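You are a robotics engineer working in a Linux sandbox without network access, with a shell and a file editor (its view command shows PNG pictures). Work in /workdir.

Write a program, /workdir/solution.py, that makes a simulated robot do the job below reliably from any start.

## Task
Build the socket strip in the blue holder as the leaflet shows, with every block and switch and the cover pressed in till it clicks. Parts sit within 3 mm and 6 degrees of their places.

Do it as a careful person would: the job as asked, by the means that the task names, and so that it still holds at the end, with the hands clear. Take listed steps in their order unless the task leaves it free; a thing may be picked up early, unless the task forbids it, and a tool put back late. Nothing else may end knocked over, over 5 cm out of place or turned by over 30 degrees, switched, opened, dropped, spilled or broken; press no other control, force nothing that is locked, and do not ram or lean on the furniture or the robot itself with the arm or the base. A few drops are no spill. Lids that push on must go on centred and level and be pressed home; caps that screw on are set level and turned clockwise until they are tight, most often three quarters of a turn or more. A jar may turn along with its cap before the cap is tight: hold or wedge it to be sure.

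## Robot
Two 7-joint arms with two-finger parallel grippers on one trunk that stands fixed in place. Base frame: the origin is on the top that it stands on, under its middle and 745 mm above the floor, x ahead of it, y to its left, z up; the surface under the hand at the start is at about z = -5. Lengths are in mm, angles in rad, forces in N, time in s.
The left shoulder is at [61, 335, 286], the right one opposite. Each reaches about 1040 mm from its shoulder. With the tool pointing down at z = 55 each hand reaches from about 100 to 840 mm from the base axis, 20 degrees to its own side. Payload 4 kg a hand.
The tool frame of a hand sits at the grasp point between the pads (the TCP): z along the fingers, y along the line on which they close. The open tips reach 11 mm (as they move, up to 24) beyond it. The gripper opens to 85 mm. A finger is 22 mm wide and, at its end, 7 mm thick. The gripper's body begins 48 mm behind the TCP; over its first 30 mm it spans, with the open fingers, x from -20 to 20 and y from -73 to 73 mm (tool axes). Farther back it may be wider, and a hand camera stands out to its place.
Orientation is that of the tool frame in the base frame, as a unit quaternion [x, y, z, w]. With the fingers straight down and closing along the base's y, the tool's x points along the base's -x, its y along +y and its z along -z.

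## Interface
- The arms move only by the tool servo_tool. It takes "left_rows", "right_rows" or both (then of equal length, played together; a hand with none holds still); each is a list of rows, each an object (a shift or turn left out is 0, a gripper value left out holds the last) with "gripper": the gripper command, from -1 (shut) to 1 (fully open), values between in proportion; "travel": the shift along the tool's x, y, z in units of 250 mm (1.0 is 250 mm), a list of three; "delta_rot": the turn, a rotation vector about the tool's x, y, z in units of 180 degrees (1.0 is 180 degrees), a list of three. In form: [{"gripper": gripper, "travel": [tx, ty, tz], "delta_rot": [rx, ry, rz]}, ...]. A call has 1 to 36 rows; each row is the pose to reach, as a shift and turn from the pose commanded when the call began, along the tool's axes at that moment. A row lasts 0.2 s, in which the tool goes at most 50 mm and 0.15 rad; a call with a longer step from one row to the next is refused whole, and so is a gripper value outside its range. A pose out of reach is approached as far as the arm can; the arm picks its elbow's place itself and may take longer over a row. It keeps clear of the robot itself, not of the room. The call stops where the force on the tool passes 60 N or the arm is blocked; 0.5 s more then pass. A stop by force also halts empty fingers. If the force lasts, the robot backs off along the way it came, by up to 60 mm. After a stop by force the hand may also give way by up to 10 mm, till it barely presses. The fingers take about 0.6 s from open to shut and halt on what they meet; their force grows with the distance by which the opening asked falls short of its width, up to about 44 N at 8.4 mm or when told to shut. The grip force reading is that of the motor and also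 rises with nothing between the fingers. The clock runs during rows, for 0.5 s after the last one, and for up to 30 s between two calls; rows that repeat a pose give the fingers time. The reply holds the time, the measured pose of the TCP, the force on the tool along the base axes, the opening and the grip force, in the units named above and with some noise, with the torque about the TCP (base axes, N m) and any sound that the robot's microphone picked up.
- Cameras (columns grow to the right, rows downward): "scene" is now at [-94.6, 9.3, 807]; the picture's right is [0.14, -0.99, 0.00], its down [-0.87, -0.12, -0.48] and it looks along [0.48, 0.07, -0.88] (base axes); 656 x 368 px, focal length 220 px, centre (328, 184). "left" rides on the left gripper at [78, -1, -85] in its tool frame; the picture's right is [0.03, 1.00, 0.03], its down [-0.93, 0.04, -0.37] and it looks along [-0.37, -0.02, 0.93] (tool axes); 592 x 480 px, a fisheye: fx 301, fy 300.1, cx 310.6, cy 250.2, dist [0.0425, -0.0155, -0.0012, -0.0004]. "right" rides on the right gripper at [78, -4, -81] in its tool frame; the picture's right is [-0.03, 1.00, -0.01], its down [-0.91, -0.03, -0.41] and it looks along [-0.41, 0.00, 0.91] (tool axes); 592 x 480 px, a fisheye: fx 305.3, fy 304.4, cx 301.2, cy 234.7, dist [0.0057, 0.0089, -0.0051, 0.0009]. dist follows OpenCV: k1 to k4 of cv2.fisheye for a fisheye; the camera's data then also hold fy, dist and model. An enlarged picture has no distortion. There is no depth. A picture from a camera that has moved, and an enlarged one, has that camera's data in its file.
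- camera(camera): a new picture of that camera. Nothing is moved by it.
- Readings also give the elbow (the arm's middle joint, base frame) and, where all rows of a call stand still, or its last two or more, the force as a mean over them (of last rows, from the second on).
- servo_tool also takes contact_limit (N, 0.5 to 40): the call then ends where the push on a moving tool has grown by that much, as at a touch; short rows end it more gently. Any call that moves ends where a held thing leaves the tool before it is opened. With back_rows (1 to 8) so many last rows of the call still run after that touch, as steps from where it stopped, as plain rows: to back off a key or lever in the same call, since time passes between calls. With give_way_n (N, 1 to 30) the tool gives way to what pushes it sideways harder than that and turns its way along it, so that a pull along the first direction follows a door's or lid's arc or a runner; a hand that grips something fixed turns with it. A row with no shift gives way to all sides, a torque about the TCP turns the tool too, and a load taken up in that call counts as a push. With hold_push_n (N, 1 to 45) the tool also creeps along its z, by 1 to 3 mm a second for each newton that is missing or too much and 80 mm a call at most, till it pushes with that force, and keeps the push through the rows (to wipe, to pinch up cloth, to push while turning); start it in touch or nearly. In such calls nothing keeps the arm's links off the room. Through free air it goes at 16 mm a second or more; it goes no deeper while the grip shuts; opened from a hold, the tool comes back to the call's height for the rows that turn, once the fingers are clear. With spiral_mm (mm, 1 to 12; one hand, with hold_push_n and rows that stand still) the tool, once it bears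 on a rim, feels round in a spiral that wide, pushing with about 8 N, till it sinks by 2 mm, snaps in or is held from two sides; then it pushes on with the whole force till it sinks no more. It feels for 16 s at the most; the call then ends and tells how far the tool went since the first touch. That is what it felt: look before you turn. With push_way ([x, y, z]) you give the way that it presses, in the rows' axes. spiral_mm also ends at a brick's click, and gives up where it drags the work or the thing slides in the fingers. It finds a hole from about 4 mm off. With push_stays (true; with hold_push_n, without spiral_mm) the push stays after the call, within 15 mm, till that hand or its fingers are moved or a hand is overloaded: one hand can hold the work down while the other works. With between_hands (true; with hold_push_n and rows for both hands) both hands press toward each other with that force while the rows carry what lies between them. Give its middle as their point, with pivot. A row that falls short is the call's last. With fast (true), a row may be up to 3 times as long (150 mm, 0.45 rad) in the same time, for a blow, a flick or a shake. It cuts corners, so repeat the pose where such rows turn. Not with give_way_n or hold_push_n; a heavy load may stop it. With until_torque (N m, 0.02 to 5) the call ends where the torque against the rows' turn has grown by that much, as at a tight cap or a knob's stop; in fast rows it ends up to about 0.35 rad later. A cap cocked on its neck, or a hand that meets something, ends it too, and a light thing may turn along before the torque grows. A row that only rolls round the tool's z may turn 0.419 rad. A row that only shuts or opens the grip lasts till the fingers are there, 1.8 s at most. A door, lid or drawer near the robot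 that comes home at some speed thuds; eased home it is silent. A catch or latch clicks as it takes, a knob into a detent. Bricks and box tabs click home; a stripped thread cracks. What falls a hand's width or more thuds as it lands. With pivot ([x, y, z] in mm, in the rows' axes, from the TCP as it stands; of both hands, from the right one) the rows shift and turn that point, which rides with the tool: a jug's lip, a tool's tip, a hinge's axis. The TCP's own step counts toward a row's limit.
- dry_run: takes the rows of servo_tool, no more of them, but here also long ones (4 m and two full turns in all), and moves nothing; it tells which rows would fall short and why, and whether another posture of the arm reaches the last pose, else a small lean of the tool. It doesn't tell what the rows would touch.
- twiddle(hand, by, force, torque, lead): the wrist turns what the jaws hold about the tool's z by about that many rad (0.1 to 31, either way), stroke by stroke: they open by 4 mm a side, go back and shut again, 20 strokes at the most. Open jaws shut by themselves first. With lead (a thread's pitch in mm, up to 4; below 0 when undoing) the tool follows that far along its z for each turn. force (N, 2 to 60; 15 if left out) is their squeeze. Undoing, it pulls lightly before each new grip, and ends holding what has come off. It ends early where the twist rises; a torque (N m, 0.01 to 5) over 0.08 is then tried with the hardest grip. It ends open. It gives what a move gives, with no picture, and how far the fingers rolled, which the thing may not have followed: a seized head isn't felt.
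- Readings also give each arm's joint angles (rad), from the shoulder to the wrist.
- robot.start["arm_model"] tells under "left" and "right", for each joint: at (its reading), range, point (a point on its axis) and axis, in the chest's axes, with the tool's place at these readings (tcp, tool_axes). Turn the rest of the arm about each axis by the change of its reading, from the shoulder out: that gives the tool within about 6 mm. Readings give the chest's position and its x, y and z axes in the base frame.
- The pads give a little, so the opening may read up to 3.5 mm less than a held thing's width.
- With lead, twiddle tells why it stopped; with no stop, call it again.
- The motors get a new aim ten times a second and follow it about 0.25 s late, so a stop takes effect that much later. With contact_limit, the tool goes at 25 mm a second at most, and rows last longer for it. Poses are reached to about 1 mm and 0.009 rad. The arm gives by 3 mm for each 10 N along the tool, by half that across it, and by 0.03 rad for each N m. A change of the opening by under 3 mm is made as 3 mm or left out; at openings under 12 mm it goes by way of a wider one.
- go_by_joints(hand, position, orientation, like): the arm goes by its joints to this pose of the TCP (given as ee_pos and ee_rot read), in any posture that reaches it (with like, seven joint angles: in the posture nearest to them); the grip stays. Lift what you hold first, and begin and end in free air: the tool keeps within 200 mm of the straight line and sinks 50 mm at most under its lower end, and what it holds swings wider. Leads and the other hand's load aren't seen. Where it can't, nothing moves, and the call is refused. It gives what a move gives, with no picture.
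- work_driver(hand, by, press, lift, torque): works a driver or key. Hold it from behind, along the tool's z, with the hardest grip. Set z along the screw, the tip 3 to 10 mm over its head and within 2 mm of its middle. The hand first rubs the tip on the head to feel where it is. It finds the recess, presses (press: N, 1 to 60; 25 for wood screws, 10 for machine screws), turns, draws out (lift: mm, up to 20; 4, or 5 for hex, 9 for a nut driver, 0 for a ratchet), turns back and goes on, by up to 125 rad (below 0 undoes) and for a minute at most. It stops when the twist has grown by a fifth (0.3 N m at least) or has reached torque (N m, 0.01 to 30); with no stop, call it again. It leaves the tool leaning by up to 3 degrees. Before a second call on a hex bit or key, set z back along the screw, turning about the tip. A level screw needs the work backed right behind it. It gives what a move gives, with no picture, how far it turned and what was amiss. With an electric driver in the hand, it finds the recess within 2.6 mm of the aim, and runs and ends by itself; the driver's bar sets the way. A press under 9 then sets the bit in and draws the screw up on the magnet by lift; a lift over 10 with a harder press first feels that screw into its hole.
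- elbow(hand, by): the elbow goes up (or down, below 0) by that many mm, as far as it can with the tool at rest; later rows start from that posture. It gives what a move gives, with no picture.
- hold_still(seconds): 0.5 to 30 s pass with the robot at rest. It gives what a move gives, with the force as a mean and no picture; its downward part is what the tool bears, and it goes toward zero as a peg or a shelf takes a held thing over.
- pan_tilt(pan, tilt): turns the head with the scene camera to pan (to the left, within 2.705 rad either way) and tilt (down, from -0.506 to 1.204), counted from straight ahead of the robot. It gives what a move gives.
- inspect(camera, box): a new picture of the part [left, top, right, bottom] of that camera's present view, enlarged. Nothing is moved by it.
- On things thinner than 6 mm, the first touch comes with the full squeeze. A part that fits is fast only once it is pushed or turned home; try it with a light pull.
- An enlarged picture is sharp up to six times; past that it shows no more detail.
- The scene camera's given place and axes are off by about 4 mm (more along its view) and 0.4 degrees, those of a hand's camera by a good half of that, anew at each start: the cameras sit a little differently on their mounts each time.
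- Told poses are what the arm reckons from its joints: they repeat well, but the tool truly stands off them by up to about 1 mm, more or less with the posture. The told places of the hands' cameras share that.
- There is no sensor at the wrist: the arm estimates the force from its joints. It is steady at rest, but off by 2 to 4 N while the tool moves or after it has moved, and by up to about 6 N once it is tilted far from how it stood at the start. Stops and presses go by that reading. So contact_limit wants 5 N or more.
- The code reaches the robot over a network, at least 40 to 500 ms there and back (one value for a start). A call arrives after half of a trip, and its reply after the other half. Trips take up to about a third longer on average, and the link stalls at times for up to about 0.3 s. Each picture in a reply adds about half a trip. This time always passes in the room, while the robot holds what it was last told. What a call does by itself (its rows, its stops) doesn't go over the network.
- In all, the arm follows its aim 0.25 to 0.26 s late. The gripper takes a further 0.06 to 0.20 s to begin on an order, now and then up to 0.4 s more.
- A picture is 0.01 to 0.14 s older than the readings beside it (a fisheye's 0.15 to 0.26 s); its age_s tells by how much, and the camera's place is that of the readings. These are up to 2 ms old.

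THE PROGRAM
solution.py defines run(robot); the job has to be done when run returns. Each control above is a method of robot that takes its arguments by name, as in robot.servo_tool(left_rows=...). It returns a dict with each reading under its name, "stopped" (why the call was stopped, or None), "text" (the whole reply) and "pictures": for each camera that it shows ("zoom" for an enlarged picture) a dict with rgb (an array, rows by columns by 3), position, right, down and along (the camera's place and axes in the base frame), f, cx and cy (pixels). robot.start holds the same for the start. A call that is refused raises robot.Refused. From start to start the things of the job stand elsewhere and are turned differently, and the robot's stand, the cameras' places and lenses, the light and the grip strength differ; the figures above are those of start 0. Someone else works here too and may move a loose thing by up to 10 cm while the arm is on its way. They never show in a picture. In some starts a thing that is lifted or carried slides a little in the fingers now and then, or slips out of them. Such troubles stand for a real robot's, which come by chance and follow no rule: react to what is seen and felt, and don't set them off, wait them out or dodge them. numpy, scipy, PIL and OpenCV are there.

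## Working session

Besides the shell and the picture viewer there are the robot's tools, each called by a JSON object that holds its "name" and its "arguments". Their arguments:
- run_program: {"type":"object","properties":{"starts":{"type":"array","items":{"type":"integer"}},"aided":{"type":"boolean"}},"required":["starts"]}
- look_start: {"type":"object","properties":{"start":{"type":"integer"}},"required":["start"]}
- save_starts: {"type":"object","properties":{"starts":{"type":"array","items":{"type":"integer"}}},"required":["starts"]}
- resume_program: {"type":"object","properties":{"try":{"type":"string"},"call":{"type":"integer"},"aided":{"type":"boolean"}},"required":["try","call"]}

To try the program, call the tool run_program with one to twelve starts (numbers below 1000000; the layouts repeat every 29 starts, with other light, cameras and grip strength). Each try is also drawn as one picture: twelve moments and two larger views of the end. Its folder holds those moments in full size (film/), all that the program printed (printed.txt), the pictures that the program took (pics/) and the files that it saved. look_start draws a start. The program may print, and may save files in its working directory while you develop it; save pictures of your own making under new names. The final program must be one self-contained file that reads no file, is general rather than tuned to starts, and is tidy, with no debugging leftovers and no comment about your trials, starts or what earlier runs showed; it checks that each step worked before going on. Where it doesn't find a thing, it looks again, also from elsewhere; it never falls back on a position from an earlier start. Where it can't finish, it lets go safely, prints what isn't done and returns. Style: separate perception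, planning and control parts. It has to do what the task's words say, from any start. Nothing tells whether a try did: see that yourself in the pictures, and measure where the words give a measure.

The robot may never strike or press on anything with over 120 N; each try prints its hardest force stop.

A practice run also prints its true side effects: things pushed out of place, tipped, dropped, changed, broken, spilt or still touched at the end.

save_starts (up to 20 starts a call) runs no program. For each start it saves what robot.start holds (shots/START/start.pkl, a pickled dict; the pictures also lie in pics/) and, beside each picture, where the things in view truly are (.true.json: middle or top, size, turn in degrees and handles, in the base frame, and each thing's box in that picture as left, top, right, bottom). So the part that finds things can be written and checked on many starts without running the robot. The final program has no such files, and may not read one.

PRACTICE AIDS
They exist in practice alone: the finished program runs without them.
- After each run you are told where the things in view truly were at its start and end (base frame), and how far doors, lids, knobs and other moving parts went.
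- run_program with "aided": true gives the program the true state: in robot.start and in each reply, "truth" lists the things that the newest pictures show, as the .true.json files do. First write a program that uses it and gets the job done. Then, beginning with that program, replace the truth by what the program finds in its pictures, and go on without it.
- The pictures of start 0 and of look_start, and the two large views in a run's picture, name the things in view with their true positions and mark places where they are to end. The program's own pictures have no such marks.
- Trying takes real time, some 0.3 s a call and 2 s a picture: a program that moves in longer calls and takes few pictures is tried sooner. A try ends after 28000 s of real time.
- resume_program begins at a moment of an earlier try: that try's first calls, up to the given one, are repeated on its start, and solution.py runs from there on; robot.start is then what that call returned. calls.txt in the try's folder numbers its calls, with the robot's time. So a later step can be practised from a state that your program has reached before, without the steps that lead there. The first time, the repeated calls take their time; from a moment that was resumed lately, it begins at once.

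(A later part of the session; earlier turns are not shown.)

```bash
cd /workdir && cat src/20_kit.py && cat src/55_plan.py
```

```text
# ======================================================================
# Models: the kit (nominal sizes in mm; its true scale is measured)
# ======================================================================

SWITCH_COLOURS = ("red", "yellow", "green", "blue")
POCKETS = ("mains", "fuse", "breaker", "lamp") + ("switch", "outlet") * 4 + ("charger",)
FOOTPRINTS = {"mains": (22, 30), "fuse": (12, 28), "breaker": (18, 18), "lamp": (12, 12),
              "switch": (15, 24), "outlet": (38, 32), "charger": (20, 24)}
BODY_PAINTS = {"mains": "black", "fuse": "brown", "breaker": "grey", "lamp": "orange",
               "switch": "black", "outlet": "cream", "charger": "purple"}
KEY_PAINTS = {**BODY_PAINTS, "breaker": "red", "outlet": "white"}
KNOBS = {"breaker": (5, 5, 2.7), "switch": (6.5, 10.9, 2.7)}
BLOCK_TOP, CHAMFER, POCKET_WALL = 17.0, 1.1, 4.6
RAIL_HALF, COVER_HALF, RACK_HALF = (130, 1, 10), (182.8, 29.1, 16.5), (144.8, 34.1, 6.1)
DECK_HALF, HOLDER_HALF = (179.7, 26.05), (204.7, 40.8)
SLOT_Y, RACK_SLOT_Y, RACK_RAIL_Z = 22.2, 17.1, 7.5

# Heights in the base's frame, whose origin is the middle of its deck.
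RIM_Z, FLOOR_Z, LIP_Z, HOLDER_Z, TABLE_Z = 1.41, -10.4, -10.4, -9.06, -18.3

LEAFLET_HALF_WIDTH, LEAFLET_HEIGHT, LEAFLET_LEAN = 213.5, 302.0, np.radians(30)
LEAFLET_SWITCH_SPOTS = [(45, y, 0) for y in (-95, -118, -141.5, -165)]

# Hue (degrees) with its tolerance, range of saturation, range of brightness against the table's.
PAINTS = {"red": (357, 13, 0.3, 1, 0.5, 9), "yellow": (54, 10, 0.35, 1, 0.6, 9),
          "green": (137, 18, 0.3, 1, 0.4, 9), "blue": (222, 18, 0.3, 1, 0.4, 9),
          "purple": (265, 13, 0.25, 1, 0.4, 9), "orange": (20, 13, 0.33, 1, 0.9, 9),
          "brown": (11, 17, 0.18, 1, 0.25, 1.2), "wood": (32, 13, 0.3, 1, 0.5, 9),
          "brass": (50, 12, 0.6, 1, 0.1, 9), "wall": (120, 35, 0.09, 1, 0, 9),
          "cream": (52, 30, 0.09, 0.4, 0.6, 9), "black": (0, 180, 0, 0.25, 0, 0.65),
          "grey": (0, 180, 0, 0.13, 0.55, 1.8), "white": (0, 180, 0, 0.24, 1.2, 9), "paper": (0, 180, 0, 0.15, 1, 9)}


class Shape:
    """What a thing looks like (edges, marks, dabs of paint) and the room it takes (solids, body first).

    A dab is a point, the normal of its face and the name of a paint."""

    def __init__(self, solids, edges, dabs=(), marks=(), scale=1.0):
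        self.nominal = solids, edges, dabs, marks
        self.solids = [box.scaled(scale) for box in solids]
        self.body, self.half = self.solids[0], self.solids[0].half
        self.long, self.slender = self.half[0] > 40, self.half[0] < 0.4 * self.half[2]
        self.marks = Edges.join([Edges(), *marks]).placed(Pose(), scale)
        self.edges = Edges.join([*edges, *marks]).placed(Pose(), scale)
        self.dabs = np.array([[*np.multiply(point, scale), *normal, list(PAINTS).index(paint)]
                              for point, normal, paint in dabs]).reshape(-1, 7)

    def at_scale(self, scale):
        return Shape(*self.nominal, scale)

    def spots(self):
        """The places to look at: the middle of a block, and several along a long thing."""
        return np.outer((-1, -0.45, 0.45, 1) if self.long else [0], EX * self.half[0])

    def offsets(self):
        """How far from its middle a hand may take or press the thing."""
        return (0, 30, -30, 60, -60, 90, -90) if self.long else (0,)

    def in_sight(self, view, pose, points):
        seen, eye = view.shows(pose(points)), pose.local(view.camera.p)
        for box in self.solids:
            seen &= ~box.grown(-np.minimum(CHAMFER, box.half / 2)).hides(eye, points)
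        return seen

    def edges_in(self, view, pose, edges=None):
        edges = self.edges if edges is None else edges
        return edges[edges.facing(pose.local(view.camera.p)) & self.in_sight(view, pose, edges.points)]

    def dabs_in(self, view, pose):
        points, normals = self.dabs[:, :3], self.dabs[:, 3:6]
        facing = (unit(pose.local(view.camera.p) - points) * normals).sum(1) > 0.25
        return self.dabs[facing & self.in_sight(view, pose, points)]


def pocket_middles():
    pitches = np.array([FOOTPRINTS[kind][0] + POCKET_WALL for kind in POCKETS])
    return np.cumsum(pitches) - pitches / 2 - pitches.sum() / 2


def pocket_outlines(z, margin):
    return [Edges.rectangle((x, 0, z), np.array(FOOTPRINTS[kind]) / 2 + margin, 3, bright=1)
            for x, kind in zip(pocket_middles(), POCKETS)]


def upright_edges(half, step):
    return [Edges.line(np.multiply(half, (x, y, -1)), np.multiply(half, (x, y, 1)), step, (EX * x, EY * y))
            for x, y in product((1, -1), repeat=2)]


def on_both_sides(drawing, y):
    """A level drawing set upright on the two faces that lie at a distance y from the middle."""
    return [drawing.placed(half_turn @ Pose(-y * EY, turn(EX * QUARTER))) for half_turn in yaws(180)]


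def rocker_edges():
    """The outline of a switch's rocker, which dips in its middle."""
    edges = [Edges.rim(BLOCK_TOP, (5.6, 10), 2, (0, 0))]
    for x, y in product((1, -1), repeat=2):
        corner = (5.6 * x, 10 * y, BLOCK_TOP + 2.4)
        edges += [Edges.line(corner, (5.6 * x, 0, BLOCK_TOP + 1.4), 2, (EZ, EX * x)),
                  Edges.line(corner, (0, *corner[1:]), 2, (EZ, EY * y))]
    return edges


def block_marks(kind, half):
    """The details that tell a block's top from its foot."""
    top = EZ * BLOCK_TOP
    marks = {
        "mains": [Edges.circle(top + EY * y, radius, bright) for y in (4.4, -4.4)
                  for radius, bright in ((5.3, 1), (1.4, -1))],
        "fuse": [Edges.rectangle(top, (0.75, 8), 1.5, bright=1)],
        "breaker": [Edges.circle(top + EZ * 2.6, 4.9, raised=True)],
        "lamp": [Edges.circle(top + EZ * 1.3, 3.7, raised=True)],
        "switch": [Edges.rim(4, half[:2], 3, (0, 0))],
        "outlet": [Edges.circle(top + EY * y, 2.6, bright=1) for y in (9.9, -9.9)],
        "charger": [Edges.rectangle(top + EX * x, (1.6, 4.5), 1.5, bright=1) for x in (4.2, -4.2)],
    }[kind]
    return marks + on_both_sides(Edges.rectangle(-3.5 * EY, (3, 5.5), 1.5), half[1]) * (kind != "lamp")


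def block_dabs(kind, colour, half):
    dabs = []
    for axis, side in product(range(3), (1, -1)):
        normal = np.eye(3)[axis] * side
        for a, b in product((-0.55, 0.55), repeat=2):
            point = np.insert([a, b], axis, side) * half + 2.2 * EZ * bool(kind == "switch" and normal[2] > 0)
            paint = "white" if kind == "outlet" and normal[2] > 0 else BODY_PAINTS[kind]
            dabs.append((point, normal, colour if colour and point[2] > 4 else paint))
        if kind == "breaker":
            dabs += [(EZ * (BLOCK_TOP + 1.7) + normal * (3, 3, 1), normal, "red")] * 3
    return dabs


def block_shape(kind, colour):
    half = np.array([*np.divide(FOOTPRINTS[kind], 2), BLOCK_TOP])
    edges = upright_edges(half - EZ * CHAMFER, 2)
    for end in (-1, 1):
        edges += [Edges.rim(end * (BLOCK_TOP - CHAMFER), half[:2], 2, (0, end * QUARTER / 2)),
                  Edges.rim(end * BLOCK_TOP, half[:2] - CHAMFER, 2, (end * QUARTER / 2, end * QUARTER))]
    if kind == "switch":
        edges[-1:] = rocker_edges()
    solids = [Box(Pose(), half)] + ([Box(Pose(EZ * BLOCK_TOP), KNOBS[kind])] if kind in KNOBS else [])
    return Shape(solids, edges, block_dabs(kind, colour, half), block_marks(kind, half))


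def base_shape():
    edges = pocket_outlines(0.3, 0.35) + pocket_outlines(RIM_Z, 1.45)
    edges += [Edges.rectangle(EZ * 0, DECK_HALF, 4, bright=-1), Edges.rectangle(EZ * HOLDER_Z, HOLDER_HALF, 2)]
    edges += [Edges.rectangle((0, y, -0.9), (130.7, 1.35), 6, bright=1) for y in (SLOT_Y, -SLOT_Y)]
    dabs = [(point, EZ, "blue") for point in Edges.rectangle(EZ * HOLDER_Z, (198, 36.5), 25).points]
    solids = [Box(Pose(EZ * (TABLE_Z + top) / 2), (*half, (top - TABLE_Z) / 2))
              for half, top in ((DECK_HALF, 0), (HOLDER_HALF, HOLDER_Z))]
    return Shape(solids, edges, dabs)


def assembly_shape(members):
    """Several shapes, each with its pose, as one."""
    return Shape([box.placed(pose) for shape, pose in members for box in shape.solids],
                 [shape.edges.placed(pose) for shape, pose in members])


def cover_shape():
    *half, top = COVER_HALF
    edges = [Edges.rectangle(EZ * top, half, 3, bright=-1), Edges.rim(-top, half, 6, (0, -QUARTER))]
    dabs = [((x, y, top), EZ, "white") for x, y in product(pocket_middles(), (23, -23))]
    dabs += [((x, 0, top), EZ, "black") for x in pocket_middles()]
    return Shape([Box(Pose(), COVER_HALF)], edges, dabs, pocket_outlines(top, 0.7))


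def rail_shape():
    *half, top = RAIL_HALF
    ends = [Edges.line((x, -0.7, top), (x, 0.7, top), 0.2) for x in (half[0], -half[0])]
    edges = [Edges.rim(top, half, 4, (0, QUARTER)), *upright_edges(RAIL_HALF, 2), *ends]
    dabs = [((x, side, z), EY * side, "brass") for x, side, z in product(np.linspace(-124, 124, 9), (1, -1), (7, -5))]
    return Shape([Box(Pose(), RAIL_HALF)], edges, dabs)


def fallen_rail_shape():
    """Out of a slot, a rail also shows its foot; the copper contacts on its faces mark its top."""
    (solids, edges, dabs, _), (x, y, z) = rail_shape().nominal, RAIL_HALF
    foot = Edges.line((-x, -z, 0), (x, -z, 0), 5)
    contacts = Edges.join(Edges.rectangle((place, 3.3, 0), (3, 5.2), 5) for place in range(-112, 113, 32))
    return Shape(solids, edges + on_both_sides(foot, y), dabs, on_both_sides(contacts, y))


def rack_shape():
    *half, top = RACK_HALF
    dabs = [((x, y, top), EZ, "wood") for x, y in product(np.linspace(-138, 138, 12), (28, -28))]
    edges = [Edges.rectangle(EZ * top, half, 4), Edges.rim(-top, half, 4, (0, -QUARTER))]
    return Shape([Box(Pose(), RACK_HALF)], edges, dabs)


def leaflet_shape():
    """Origin in the middle of its foot, x up the sheet, z out of its face."""
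    w, h = LEAFLET_HALF_WIDTH, LEAFLET_HEIGHT
    edges = [Edges.rectangle((h / 2, 0, 0), (h / 2, w), 6)]
    edges += [Edges.line((x, -w + 9, 0), (x, w - 9, 0), 12) for x in (7, 95, 183.5, 272)]
    edges += [Edges.line((95, y, 0), (272, y, 0), 8) for y in (-204.5, -102, 0, 102, 204.5)]
    edges += [Edges.line((7, y, 0), (95, y, 0), 8) for y in (-204.5, -51, 102, 204.5)]
    prop = Box.between((0, -w, 0), (h * 0.85, w, 60)).placed(Pose().turned(-2 * LEAFLET_LEAN * EY, EX * h))
    dabs = [(point, EZ, "paper") for point in grid((15, 80, 170), np.linspace(-195, 195, 8), [0]).reshape(-1, 3)]
    return Shape([Box.between((0, -w, -40), (h, w, 0)), prop], edges, dabs)


# ======================================================================
# Planning: grasps and carries
# ======================================================================

BEHIND_MAST = Box.between((-900, -15, -100), (-30, 15, 1500))
LEAST_ENTRY, GAP_BETWEEN_ARMS = 3.3, 8.0
PRESS_LEANS = (0, 7, -7, 14, -14, 20, -20, 27, -27, 34, -34, 40, -40)
ENTRY_DEPTHS = {"rail": 10.0, "cover": 8.0}
CARRY_COST, CHANGE_OF_HANDS_COST, TOPPLING_COST, AVERSION = 30.0, 12.0, 60.0, 20.0
MOST_STATES = 600

# Where the camera stands for a survey, where it looks and how the hand is turned; an idle arm waits at its last.
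SURVEY_HEIGHT = 430.0
STATIONS = {"right": [((330, -60), (350, -110), 70), ((220, -130), (180, -70), -70),
                      ((320, -380), (330, -300), -70), ((300, -600), (280, -420), 0)],
            "left": [((340, 130), (370, 130), -70), ((220, 130), (190, 80), 70), ((330, 400), (350, 380), 70),
                     ((340, 400), (290, 420), -60), ((240, 620), (240, 480), 0)]}

# How far the middle of the fingertips goes past a part's face, and by what share of a leaning pad's dip less.
BITES = ((12.0, 0.0), (6.5, 0.5), (4.0, 0.8))
LEAST_PATCH, PATCH_COST = 30.0, 700.0

# The angles of the fingers to a part's faces, each with the cosine from which on a face counts as met.
SLANTS = [*product((0, 10, 20, 27, 33, 40, 50, 57, 63, 70, 80), [0.7]), *product((27, 40, 50, 63), [0.4])]


class Grasp:
    """A way for one hand to hold a part; hold is the tool's pose in the part's frame.

    A tight grasp opens the fingers less and lets them brush past other things."""

    def __init__(self, side, hold, width, cost=0.0, tight=False):
        self.side, self.hold, self.width, self.cost, self.tight = side, hold, width, cost, tight
        self.opening, self.least_gap = (width + 5, 0.05) if tight else (max(width + 10, 13), 1.5)


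class Visit:
    """A hand coming down to a part's pose with a grasp, from the posture q above it."""

    def __init__(self, grasp, pose, q, into_seat=False):
        self.grasp, self.pose, self.q, self.into_seat = grasp, pose, q, into_seat

    def room(self, space, tool, least):
        """The clearance of the hand, open and shut, on its way down to a tool pose; -1 if under least."""
        gap = space.descent(tool, np.sign(self.q[5]), self.grasp.opening, least)
        return gap if gap < 0 else min(gap, space.descent(tool, np.sign(self.q[5]), self.grasp.width, least))


def grasps_of(shape, tight):
    """Grasps across each axis of a box-like part that leave room for the table; the less the pads cover, the dearer."""
    corners = np.concatenate([box.corners() for box in shape.solids])
    middle, half = (corners.max(0) + corners.min(0)) / 2, shape.half
    pad = grid(np.arange(0.5 - PAD_HALF_WIDTH, PAD_HALF_WIDTH), [0], -np.arange(0.5, 16)).reshape(-1, 3)
    offsets = shape.offsets() if shape.long else (0, 4.5, -4.5) + (7, -7) * int(shape.slender)
    for axis, sign, quarters, (angle, facing), (depth, share), offset in product(
            range(3), (1, -1), range(4), SLANTS, BITES if tight else BITES[:-1], offsets):
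        closing, width = np.eye(3)[axis] * sign, np.ptp(corners[:, axis])
        approach = turn(np.eye(3)[axis] * np.radians(90 * quarters + angle))[:, axis - 1]
        corner, met = PAD_HALF_WIDTH * np.sqrt(np.maximum(1 - approach ** 2, 0)), (np.abs(approach) > facing) & (half < 40)
        depths = np.minimum(depth - share * corner * (met.sum() == 1), 2 * half - 2.3 - corner)
        tips = np.where(met, np.sign(approach) * (depths - half), offset * EX)
        tips[axis] = middle[axis]
        if width < FULL_OPENING - 10 and offset in (0, tips[0]):
            R = np.array([np.cross(closing, approach), closing, approach]).T
            patch = (np.abs(tips + pad @ R.T) < np.maximum(half - CHAMFER, 0.5)).all(1).sum()
            if patch > LEAST_PATCH:
                cost = PATCH_COST / patch + (1, 0, 10)[axis] + (offset / 12) ** 2 + abs(offset) / 4
                yield from (Grasp(side, Pose(tips - approach * tip_reach(width), R), width, cost, tight) for side in SIDES)


def lean_of(tool):
    """The angle in degrees between the fingers and straight down."""
    return np.degrees(np.arccos(np.clip(-tool.R[2, 2], -1, 1)))


def effort(start, goal):
    return 2.0 * np.abs(goal - start).max() + stride(start, goal) / 600


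def entry_height(part, scale):
    """How far above its seat a part is when its foot is level with the rim of the base."""
    return RIM_Z * scale + part.shape.half[2] - part.seat.p[2]


class Planner:
    """Chooses hands, grasps and postures from the arms' present postures and what is on the bench."""

    def __init__(self, bench, arms):
        self.bench, self.arms = bench, arms
        self.shunned, self.out_of_reach = [], []

    @cached_property
    def waiting(self):
        return {side: self.station(side, *STATIONS[side][-1]) for side in SIDES}

    def station(self, side, eye, target, yaw):
        """The posture for a view of a survey, swung round the shoulder till it is well clear of the wall; or None."""
        arm, wall = self.arms[side], self.bench.wall
        q = arm.chain.posture(viewpoint(arm.mount, np.array([*eye, SURVEY_HEIGHT]), (*target, 0), np.radians(yaw)), 1)
        space = Space(arm.chain, [WALL.grown(20).placed(wall)], Clutter(), self.bench.table_z)
        swung = [q + angle * np.eye(7)[0] for angle in sorted(np.linspace(-1.6, 1.6, 33), key=abs) if q is not None]
        return next((q for q in swung if space.clearance(q, FULL_OPENING) > 10), None)

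    def other(self, side):
        return self.arms[SIDES[side == "left"]]

    def is_waiting(self, arm):
        return arm.tool.gap(arm.chain.tool(self.waiting[arm.side]))[0] < 10

    def space(self, side, but=(), other_q=None):
        """The room for one arm, with the other one waiting unless its posture is given."""
        other = self.other(side)
        solids = [Box(box.pose, box.half, box.radius + GAP_BETWEEN_ARMS)
                  for box in other.chain.solids(self.waiting[other.side] if other_q is None else other_q)]
        solids += [box.grown((2, 2, 0)) for part in self.bench.blocks if part.seated and part not in but
                   for box in part.solids()]
        solids += [*MAST, BEHIND_MAST, WALL.placed(self.bench.wall), *self.bench.solids(but)]
        return Space(self.arms[side].chain, solids, self.bench.clutter, self.bench.table_z)

    def postures(self, side, tool, after=None):
        """The postures that reach a tool pose, each with the cost of getting there now or after a visit."""
        if after and after.grasp.side == side:
            start, cost = after.q, 0.0
        else:
            start, cost = self.arms[side].q, CHANGE_OF_HANDS_COST * bool(after or not self.is_waiting(self.other(side)))
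        found = (self.arms[side].chain.posture(tool, bend) for bend in (1, -1))
        return [(cost + effort(start, q) + self.aversion(side, q), q) for q in found if q is not None and abs(q[5]) > 0.25]

    def shun(self, side, q):
        """Makes a posture dearer, so that another try goes about it in another way."""
        self.shunned.append((side, q))

    def aversion(self, side, q):
        return sum(AVERSION for whose, bad in self.shunned + self.out_of_reach * 10
                   if whose == side and np.abs(q[:len(bad)] - bad).max() < 0.12)

    def rests(self, part, space):
        """Poses in which a block can be set down on a free spot, near its way to the base."""
        if part not in self.bench.blocks:
            return []
        spots, goal = self.bench.clutter.spots, self.bench.seat_of(part).p
        room = np.minimum(space.gaps(spots + 8 * EZ), space.gaps(spots + 60 * EZ))
        detour = np.linalg.norm(spots - part.pose.p, axis=1) + np.linalg.norm(spots - goal, axis=1)
        merit, chosen = np.minimum(room, 80) - 0.06 * detour, []
        for spot in spots[room > 38][np.argsort(-merit[room > 38])]:
            if len(chosen) < 10 and all(np.linalg.norm(spot - other) > 90 for other in chosen):
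                chosen.append(spot)
        faces = [Pose(R=self.bench.base.pose.R @ turn(axis * QUARTER)) for axis in (0 * EX, EX, -EX, EY, -EY)]
        return [rest for face in faces for spot in chosen
                for rest in yaws(45, rest=face.moved(spot).raised(np.abs(face.R[2]) @ part.shape.half))]

    def hazard(self, space, part, visit):
        """The cost of a visit's lack of room; infinite if the hand does not fit.

        Near tall things the way may have to lead high over them. A slender block may topple out of its seat's mouth
        unless the fingers have room to take it all the way in."""
        tool, least = visit.pose @ visit.grasp.hold, visit.grasp.least_gap / (1 + visit.into_seat)
        cost = max(0.0, 160 - space.gaps(visit.pose.p + [200 * EZ])[0]) / 6
        if visit.into_seat:
            cost = TOPPLING_COST * (part.shape.slender and visit.room(space, tool, least) < least)
            tool = tool.raised(entry_height(part, self.bench.scale) - LEAST_ENTRY)
        gap = visit.room(space, tool, least)
        return np.inf if gap < least else cost + max(0.0, 7 - gap) * (0.5 if visit.into_seat else 2)

    def visits(self, grasp, pose, after, into_seat=False):
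        """The visits that a grasp allows to a pose, each with its cost."""
        _, slant, down = pose.R[2] @ grasp.hold.R
        if abs(slant) < 0.65 and down < (-0.75 if into_seat else -0.4):
            tool = overhead(pose @ grasp.hold, self.bench.table_z)
            cost = (lean_of(tool) / 10) ** 2 * (5 if into_seat else 0.2 if down < -0.6 else 0.8)
            for travel, q in self.postures(grasp.side, tool, after):
                yield cost + (CARRY_COST + grasp.cost) / 2 + travel, Visit(grasp, pose, q, into_seat)

    def safe_visits(self, spaces, part, grasps, poses, into_seat):
        """The visits to some poses for which there is room, each with its cost, the cheapest first."""
        options = [(cost + self.hazard(spaces[grasp.side], part, visit), visit) for grasp, pose in product(grasps, poses)
                   for cost, visit in self.visits(grasp, pose, None, into_seat)]
        return sorted((option for option in options if option[0] < np.inf), key=lambda option: option[0])

    def route(self, part, tight):
        """The cheapest chain of visits, taking and leaving by turns, that brings a part into its seat.

        A stray block is first set down on the table, where it can be told which end is its top."""
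        spaces = {side: self.space(side, [part]) for side in SIDES}
        grasps, rests = list(grasps_of(part.shape, tight)), self.rests(part, spaces["left"])
        seats = yaws(180, rest=self.bench.seat_of(part))[part.kind == "cover":]
        last_costs = {visit.grasp: cost for cost, visit in reversed(self.safe_visits(spaces, part, grasps, seats, True))}

        def may_finish(chain):
            return chain[-1].grasp in last_costs and not (len(chain) == 1 and part.stray and rests)

        def next_visits(chain):
            last = chain[-1] if chain else None
            if len(chain) % 2:
                options = [(last.grasp, pose) for pose in rests + seats * may_finish(chain)]
            else:
                options = [(grasp, last.pose if last else part.pose) for grasp in grasps]
            return [step for grasp, pose in options for step in self.visits(grasp, pose, last, pose in seats)]

        def still_to_pay(chain):
            last = chain[-1]
            if last.into_seat or len(chain) % 2 and may_finish(chain):
                return 0.0 if last.into_seat else last_costs[last.grasp]
            if len(chain) % 2:
                carries = 1 + np.searchsorted((66, 156), lean_of(last.grasp.hold))
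            else:
                carries = 1.5 - round(last.pose.R[2, 2])
            return min(last_costs.values()) + 1.7 * CARRY_COST * carries

        order, done = count(), set()
        queue = [(0.0, next(order), 0.0, [], True)]
        while last_costs and queue and len(done) < MOST_STATES:
            _, _, cost, chain, checked = heappop(queue)
            state = chain and (chain[-1].grasp if len(chain) % 2 else chain[-1].pose) or None
            if state in done:
                continue
            if not checked:
                steps = [(self.hazard(spaces[chain[-1].grasp.side], part, chain[-1]), chain)]
            elif chain and chain[-1].into_seat:
                log('route',part,cost,len(done),[(v.grasp.side[0],round(lean_of(v.pose@v.grasp.hold)),round(v.grasp.width),int(v.grasp.cost),*v.pose.p[:2].round().astype(int).tolist()) for v in chain])  #dbg
                return chain
            else:
                done.add(state)
                steps = [(extra, chain + [visit]) for extra, visit in next_visits(chain)]
            for extra, longer in steps:
                if extra < np.inf:
                    heappush(queue, (cost + extra + still_to_pay(longer), next(order), cost + extra, longer, not checked))
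        return None

    def lowest(self, grasp, tool, heights):
        """The first of some heights over a tool pose at which the fingers have room to let go, or None."""
        space = self.space(grasp.side)
        fingers = np.concatenate([box.surface(3) for opening in (grasp.width, grasp.opening)
                                  for box in finger_boxes(opening)[:4]])
        for height in heights:
            points = tool.raised(height)(fingers)
            if space.room(as_balls(points, 0)) > -1 and points[:, 2].min() > self.bench.table_z:
                return height
        return None

    def aside(self, visit, load, distance):
        """A tool pose up to a distance beside that of a visit, from which the camera sees past the hand's load."""
        space = self.space(visit.grasp.side)
        tool = space.chain.tool(visit.q)
        poses = [tool.moved(tool.R[:, 1] * distance * share) for share in (1, -1, 0.8, -0.8, 0.5, -0.5)]
        return next((pose for pose in poses if space.is_open(visit.q, pose, load)), tool)

    def press(self, thing):
        """The visit that presses on a thing in its seat with the fingertips, or None.

        On wide things they straddle the pockets. An arm that reaches far gives too much for a firm press."""
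        pose, options = self.bench.seat_of(thing), []
        spaces = {side: self.space(side, self.bench.kit) for side in SIDES}
        top = max(box.corners()[:, 2].max() for box in thing.shape.solids)
        width = 40 * self.bench.scale if thing in (self.bench.base, self.bench.cover) else 0.0
        rests = yaws(45 if thing in self.bench.blocks else 180)
        for side, rest, lean, offset in product(SIDES, rests, PRESS_LEANS, thing.shape.offsets()):
            R = rest.R @ turn(EY * np.radians(lean)) @ FINGERS_DOWN
            lowest = EZ * tip_reach(width) - EX * PAD_HALF_WIDTH * np.sign(lean and R[2, 0])
            grasp = Grasp(side, Pose(EX * offset + EZ * top - R @ lowest, R), width)
            reach = np.linalg.norm((pose.p - self.arms[side].chain.shoulder)[:2])
            strain = (lean / 10) ** 2 * 8 + (offset / 6) ** 2 + max(0.0, reach - 420) / 4 + 40 * abs(R[0, 1] * R[1, 1])
            options += [(cost + strain, Visit(grasp, pose, q))
                        for cost, q in self.postures(side, overhead(pose @ grasp.hold, self.bench.table_z))]
        for _, visit in sorted(options, key=lambda option: option[0]):
            if spaces[visit.grasp.side].descent(pose @ visit.grasp.hold, np.sign(visit.q[5]), width, 2.0) > 0:
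                log('press', visit.grasp.side, lean_of(visit.grasp.hold), visit.grasp.hold(FINGERTIPS))  #dbg
                return visit
        return None

    def outlook(self, point, sights):
        """Side and posture from which a camera sees a point from one of some offsets, unhindered if it can; or None."""
        options = []
        for side, sight, yaw in product(SIDES, sights, np.radians(range(0, 360, 45))):
            tool = viewpoint(self.arms[side].mount, point + sight, point, yaw)
            options += [(cost + lean_of(tool) / 20, side, q, sight) for cost, q in self.postures(side, tool)]
        for choosy, (_, side, q, sight) in product((True, False), sorted(options, key=lambda option: option[0])):
            space, stand = self.space(side), self.arms[side].chain.stand(q)
            ray = point + np.linspace(50 * unit(sight), sight, 30)
            if choosy and (space.gaps(ray).min() < 15 or any(box.grown(10).hides(ray[-1], ray[0]) for box in (*MAST, *stand))):
                continue
            if min(box.distance(ray).min() for box in stand) > 15 and space.clearance(q, FULL_OPENING) > 20:
                return side, q
        return None
```

```bash
cd /workdir && cat dev/ed.py dev/rep.sh dev/ctx.sh dev/calls.sh; nproc; df -h /workdir | tail -1; ls runs | tail -30
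```

```text
def sub(f,a,b,n=1):
    p='/workdir/src/'+[x for x in __import__('os').listdir('/workdir/src') if x.startswith(f)][0]; s=open(p).read()
    assert s.count(a)>=1,(f,a)
    assert n==0 or s.count(a)==n,(f,a,s.count(a))
    open(p,'w').write(s.replace(a,b))
def between(f,a,b,new):
    p='/workdir/src/'+[x for x in __import__('os').listdir('/workdir/src') if x.startswith(f)][0]; s=open(p).read()
    i=s.index(a); j=s.index(b,i+1) if b else len(s)
    open(p,'w').write(s[:i]+new+s[j:])
#!/bin/bash
# summary of a batch
for d in $(ls -d /workdir/runs/$1_start* | sort -V); do echo "== $(basename $d) $(tail -n1 $d/log.txt | cut -d']' -f1)] $(tail -n 2 $d/printed.txt | tr '\n' ' ' | cut -c1-110)"; grep -E "SETBACK|REFUSED|groped|EVENT.*stopped" $d/log.txt | sed 's/; the commanded.*//; s/servo_tool //' | cut -c1-${3:-130} | head -${2:-12}; done
#!/bin/bash
# ctx.sh run pattern before after [max]
grep -vE "bench|[-]- |faces" /workdir/runs/$1/log.txt | sed -E 's/^\[[0-9]+ [0-9]+ /[/; s/; the commanded.*//; s/ +/ /g' | awk '/ keep /{k=$3; next} {print $0, k; k=""}' | grep -E -m ${5:-9} -B$3 -A$4 "$2" | cut -c1-${W:-170}
#!/bin/bash
# compact call list: RUN from to
sed -n "$2,$3p" /workdir/runs/$1/calls.txt | awk '{n=$4; sub(/servo_tool/,"S",n); sub(/go_by_joints/,"J",n); sub(/hold_still/,"h",n); sub(/inspect/,"I",n); if(n!="h") printf "%s:%s@%d ", $1, n, $2}'; echo
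2
/dev/vda        252G   41G   42G  50% /
061_start5
061_start6
062_start152
062_start153
062_start154
062_start155
062_start156
062_start157
062_start158
062_start159
062_start160
062_start161
062_start163
062_start164
063_start165
063_start166
063_start167
063_start168
063_start169
063_start170
063_start171
063_start172
063_start173
063_start174
063_start176
063_start177
064_start168
064_start174
065_start168
066_start174
```

```bash
cd /workdir && diff -r src /tmp/src_062 && echo same && cmp solution.py /tmp/solution_063.py && echo final && time python dev/slidetest.py 2 bad lost
```

```text
same
final
breaker {'ok': 36, 'moved': 4, 'bad': 4} t 0.07
charger {'ok': 40, 'bad': 1} t 0.08
cover {'ok': 10, 'bad': 2} t 0.36
fuse {'ok': 33, 'bad': 2, 'moved': 2} t 0.08
lamp {'bad': 10, 'ok': 25, 'moved': 4} t 0.06
mains {'ok': 37, 'moved': 4, 'bad': 1} t 0.10
outlet {'ok': 59, 'moved': 3, 'bad': 5} t 0.10
switch {'ok': 99, 'bad': 39, 'moved': 22} t 0.08
054_start125/k036 lamp bad [-1.6  0.   5.6] -0.8 (array([ 1.6, -0. , -5.6]), np.float64(1.7))
054_start125/k065 switch bad [2.5 0.  6. ] -5.5 (array([ 2.2, -0.2, -4.2]), np.float64(3.2))
054_start125/k075 switch bad [-2.2 -0.   7.3] -2.6 (array([ 13.3,   0.2, -11.3]), np.float64(12.1))
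054_start126/k025 fuse bad [-1.4  0.   1.4] 3.8 (array([ 1.5, -0.1, -1.2]), np.float64(2.6))
054_start126/k086 switch bad [-0.  -0.  -2.5] -2.0 (array([-0.6,  0.1,  2.2]), np.float64(3.1))
054_start126/k093 switch bad [-4.2  0.   1.5] 4.3 (array([ 2.8, -0.3, -4.5]), np.float64(0.5))
054_start128/k059 switch bad [0.4 0.  1.5] 1.0 (array([ 1.6, -0.1, -3.1]), np.float64(1.1))
054_start128/k066 switch bad [0.7 0.  1.7] 0.6 (array([ 1.5, -0.2, -3. ]), np.float64(1.3))
054_start128/k080 switch bad [-5.4  0.   4.8] -0.0 (array([ 1.3, -0. , -1.7]), np.float64(0.3))
054_start128/k091 charger bad [0.8 0.  3.7] -2.1 (array([ 1.9, -0.1, -2.8]), np.float64(1.1))
054_start131/k040 lamp bad [-4.1  0.   3. ] -2.1 (array([ 1.2,  0.1, -1.8]), np.float64(0.3))
054_start131/k068 switch bad [-0.5  0.   4.7] -8.6 (array([ 2. , -0.1, -3.1]), np.float64(1.1))
054_start131/k098 switch bad [-0.6 -0.  -1.9] -3.9 (array([-1.7, -0.1, -0.2]), np.float64(4.8))
054_start132/k080 switch bad [ 2.6  0.  -2.5] 3.2 (array([-1.4, -0.7,  1.4]), np.float64(4.2))
054_start135/k012 mains bad [-2.7  0.   5.5] 6.7 (array([ 1.3, -0.2, -2.3]), np.float64(0.2))
054_start135/k059 switch bad [-1.6 -0.   4.2] -2.4 (array([ 1.9,  0.1, -3.6]), np.float64(1.6))
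054_start135/k073 switch bad [-3.8  0.   4.1] -4.5 (array([ 2.8, -0. , -3.6]), np.float64(0.5))
054_start135/k080 switch bad [-4.9  0.   4.6] 0.4 (array([ 1.6, -0.1, -2.2]), np.float64(0.9))
054_start151/k042 lamp bad [-2.3  0.  -3.7] 8.0 (array([-1.3,  0.1,  2.5]), np.float64(2.4))
054_start180/k026 breaker bad [1.3 0.  5.8] -2.1 (array([ 4.7,  0.2, -6.1]), np.float64(4.6))
054_start180/k037 lamp bad [-1.4 -0.   0.6] -0.9 (array([ 1. ,  0. , -0.4]), np.float64(4.1))
054_start180/k053 outlet bad [2.9 0.  4.6] -0.1 (array([ 0.4,  0. , -0.3]), np.float64(3.4))
054_start180/k079 switch bad [-4.9  0.   3.5] -0.7 (array([ 1.4, -0.1, -1.8]), np.float64(0.3))
054_start180/k086 switch bad [-2.1  0.   1.9] -7.2 (array([ 1.3, -0. , -1.6]), np.float64(0.2))
056_start136/k035 lamp bad [-5.9  0.   3.3] 2.4 (array([ 1.4, -0. , -1.8]), np.float64(0.5))
real	0m41.036s
user	1m19.880s
sys	0m0.606s
```

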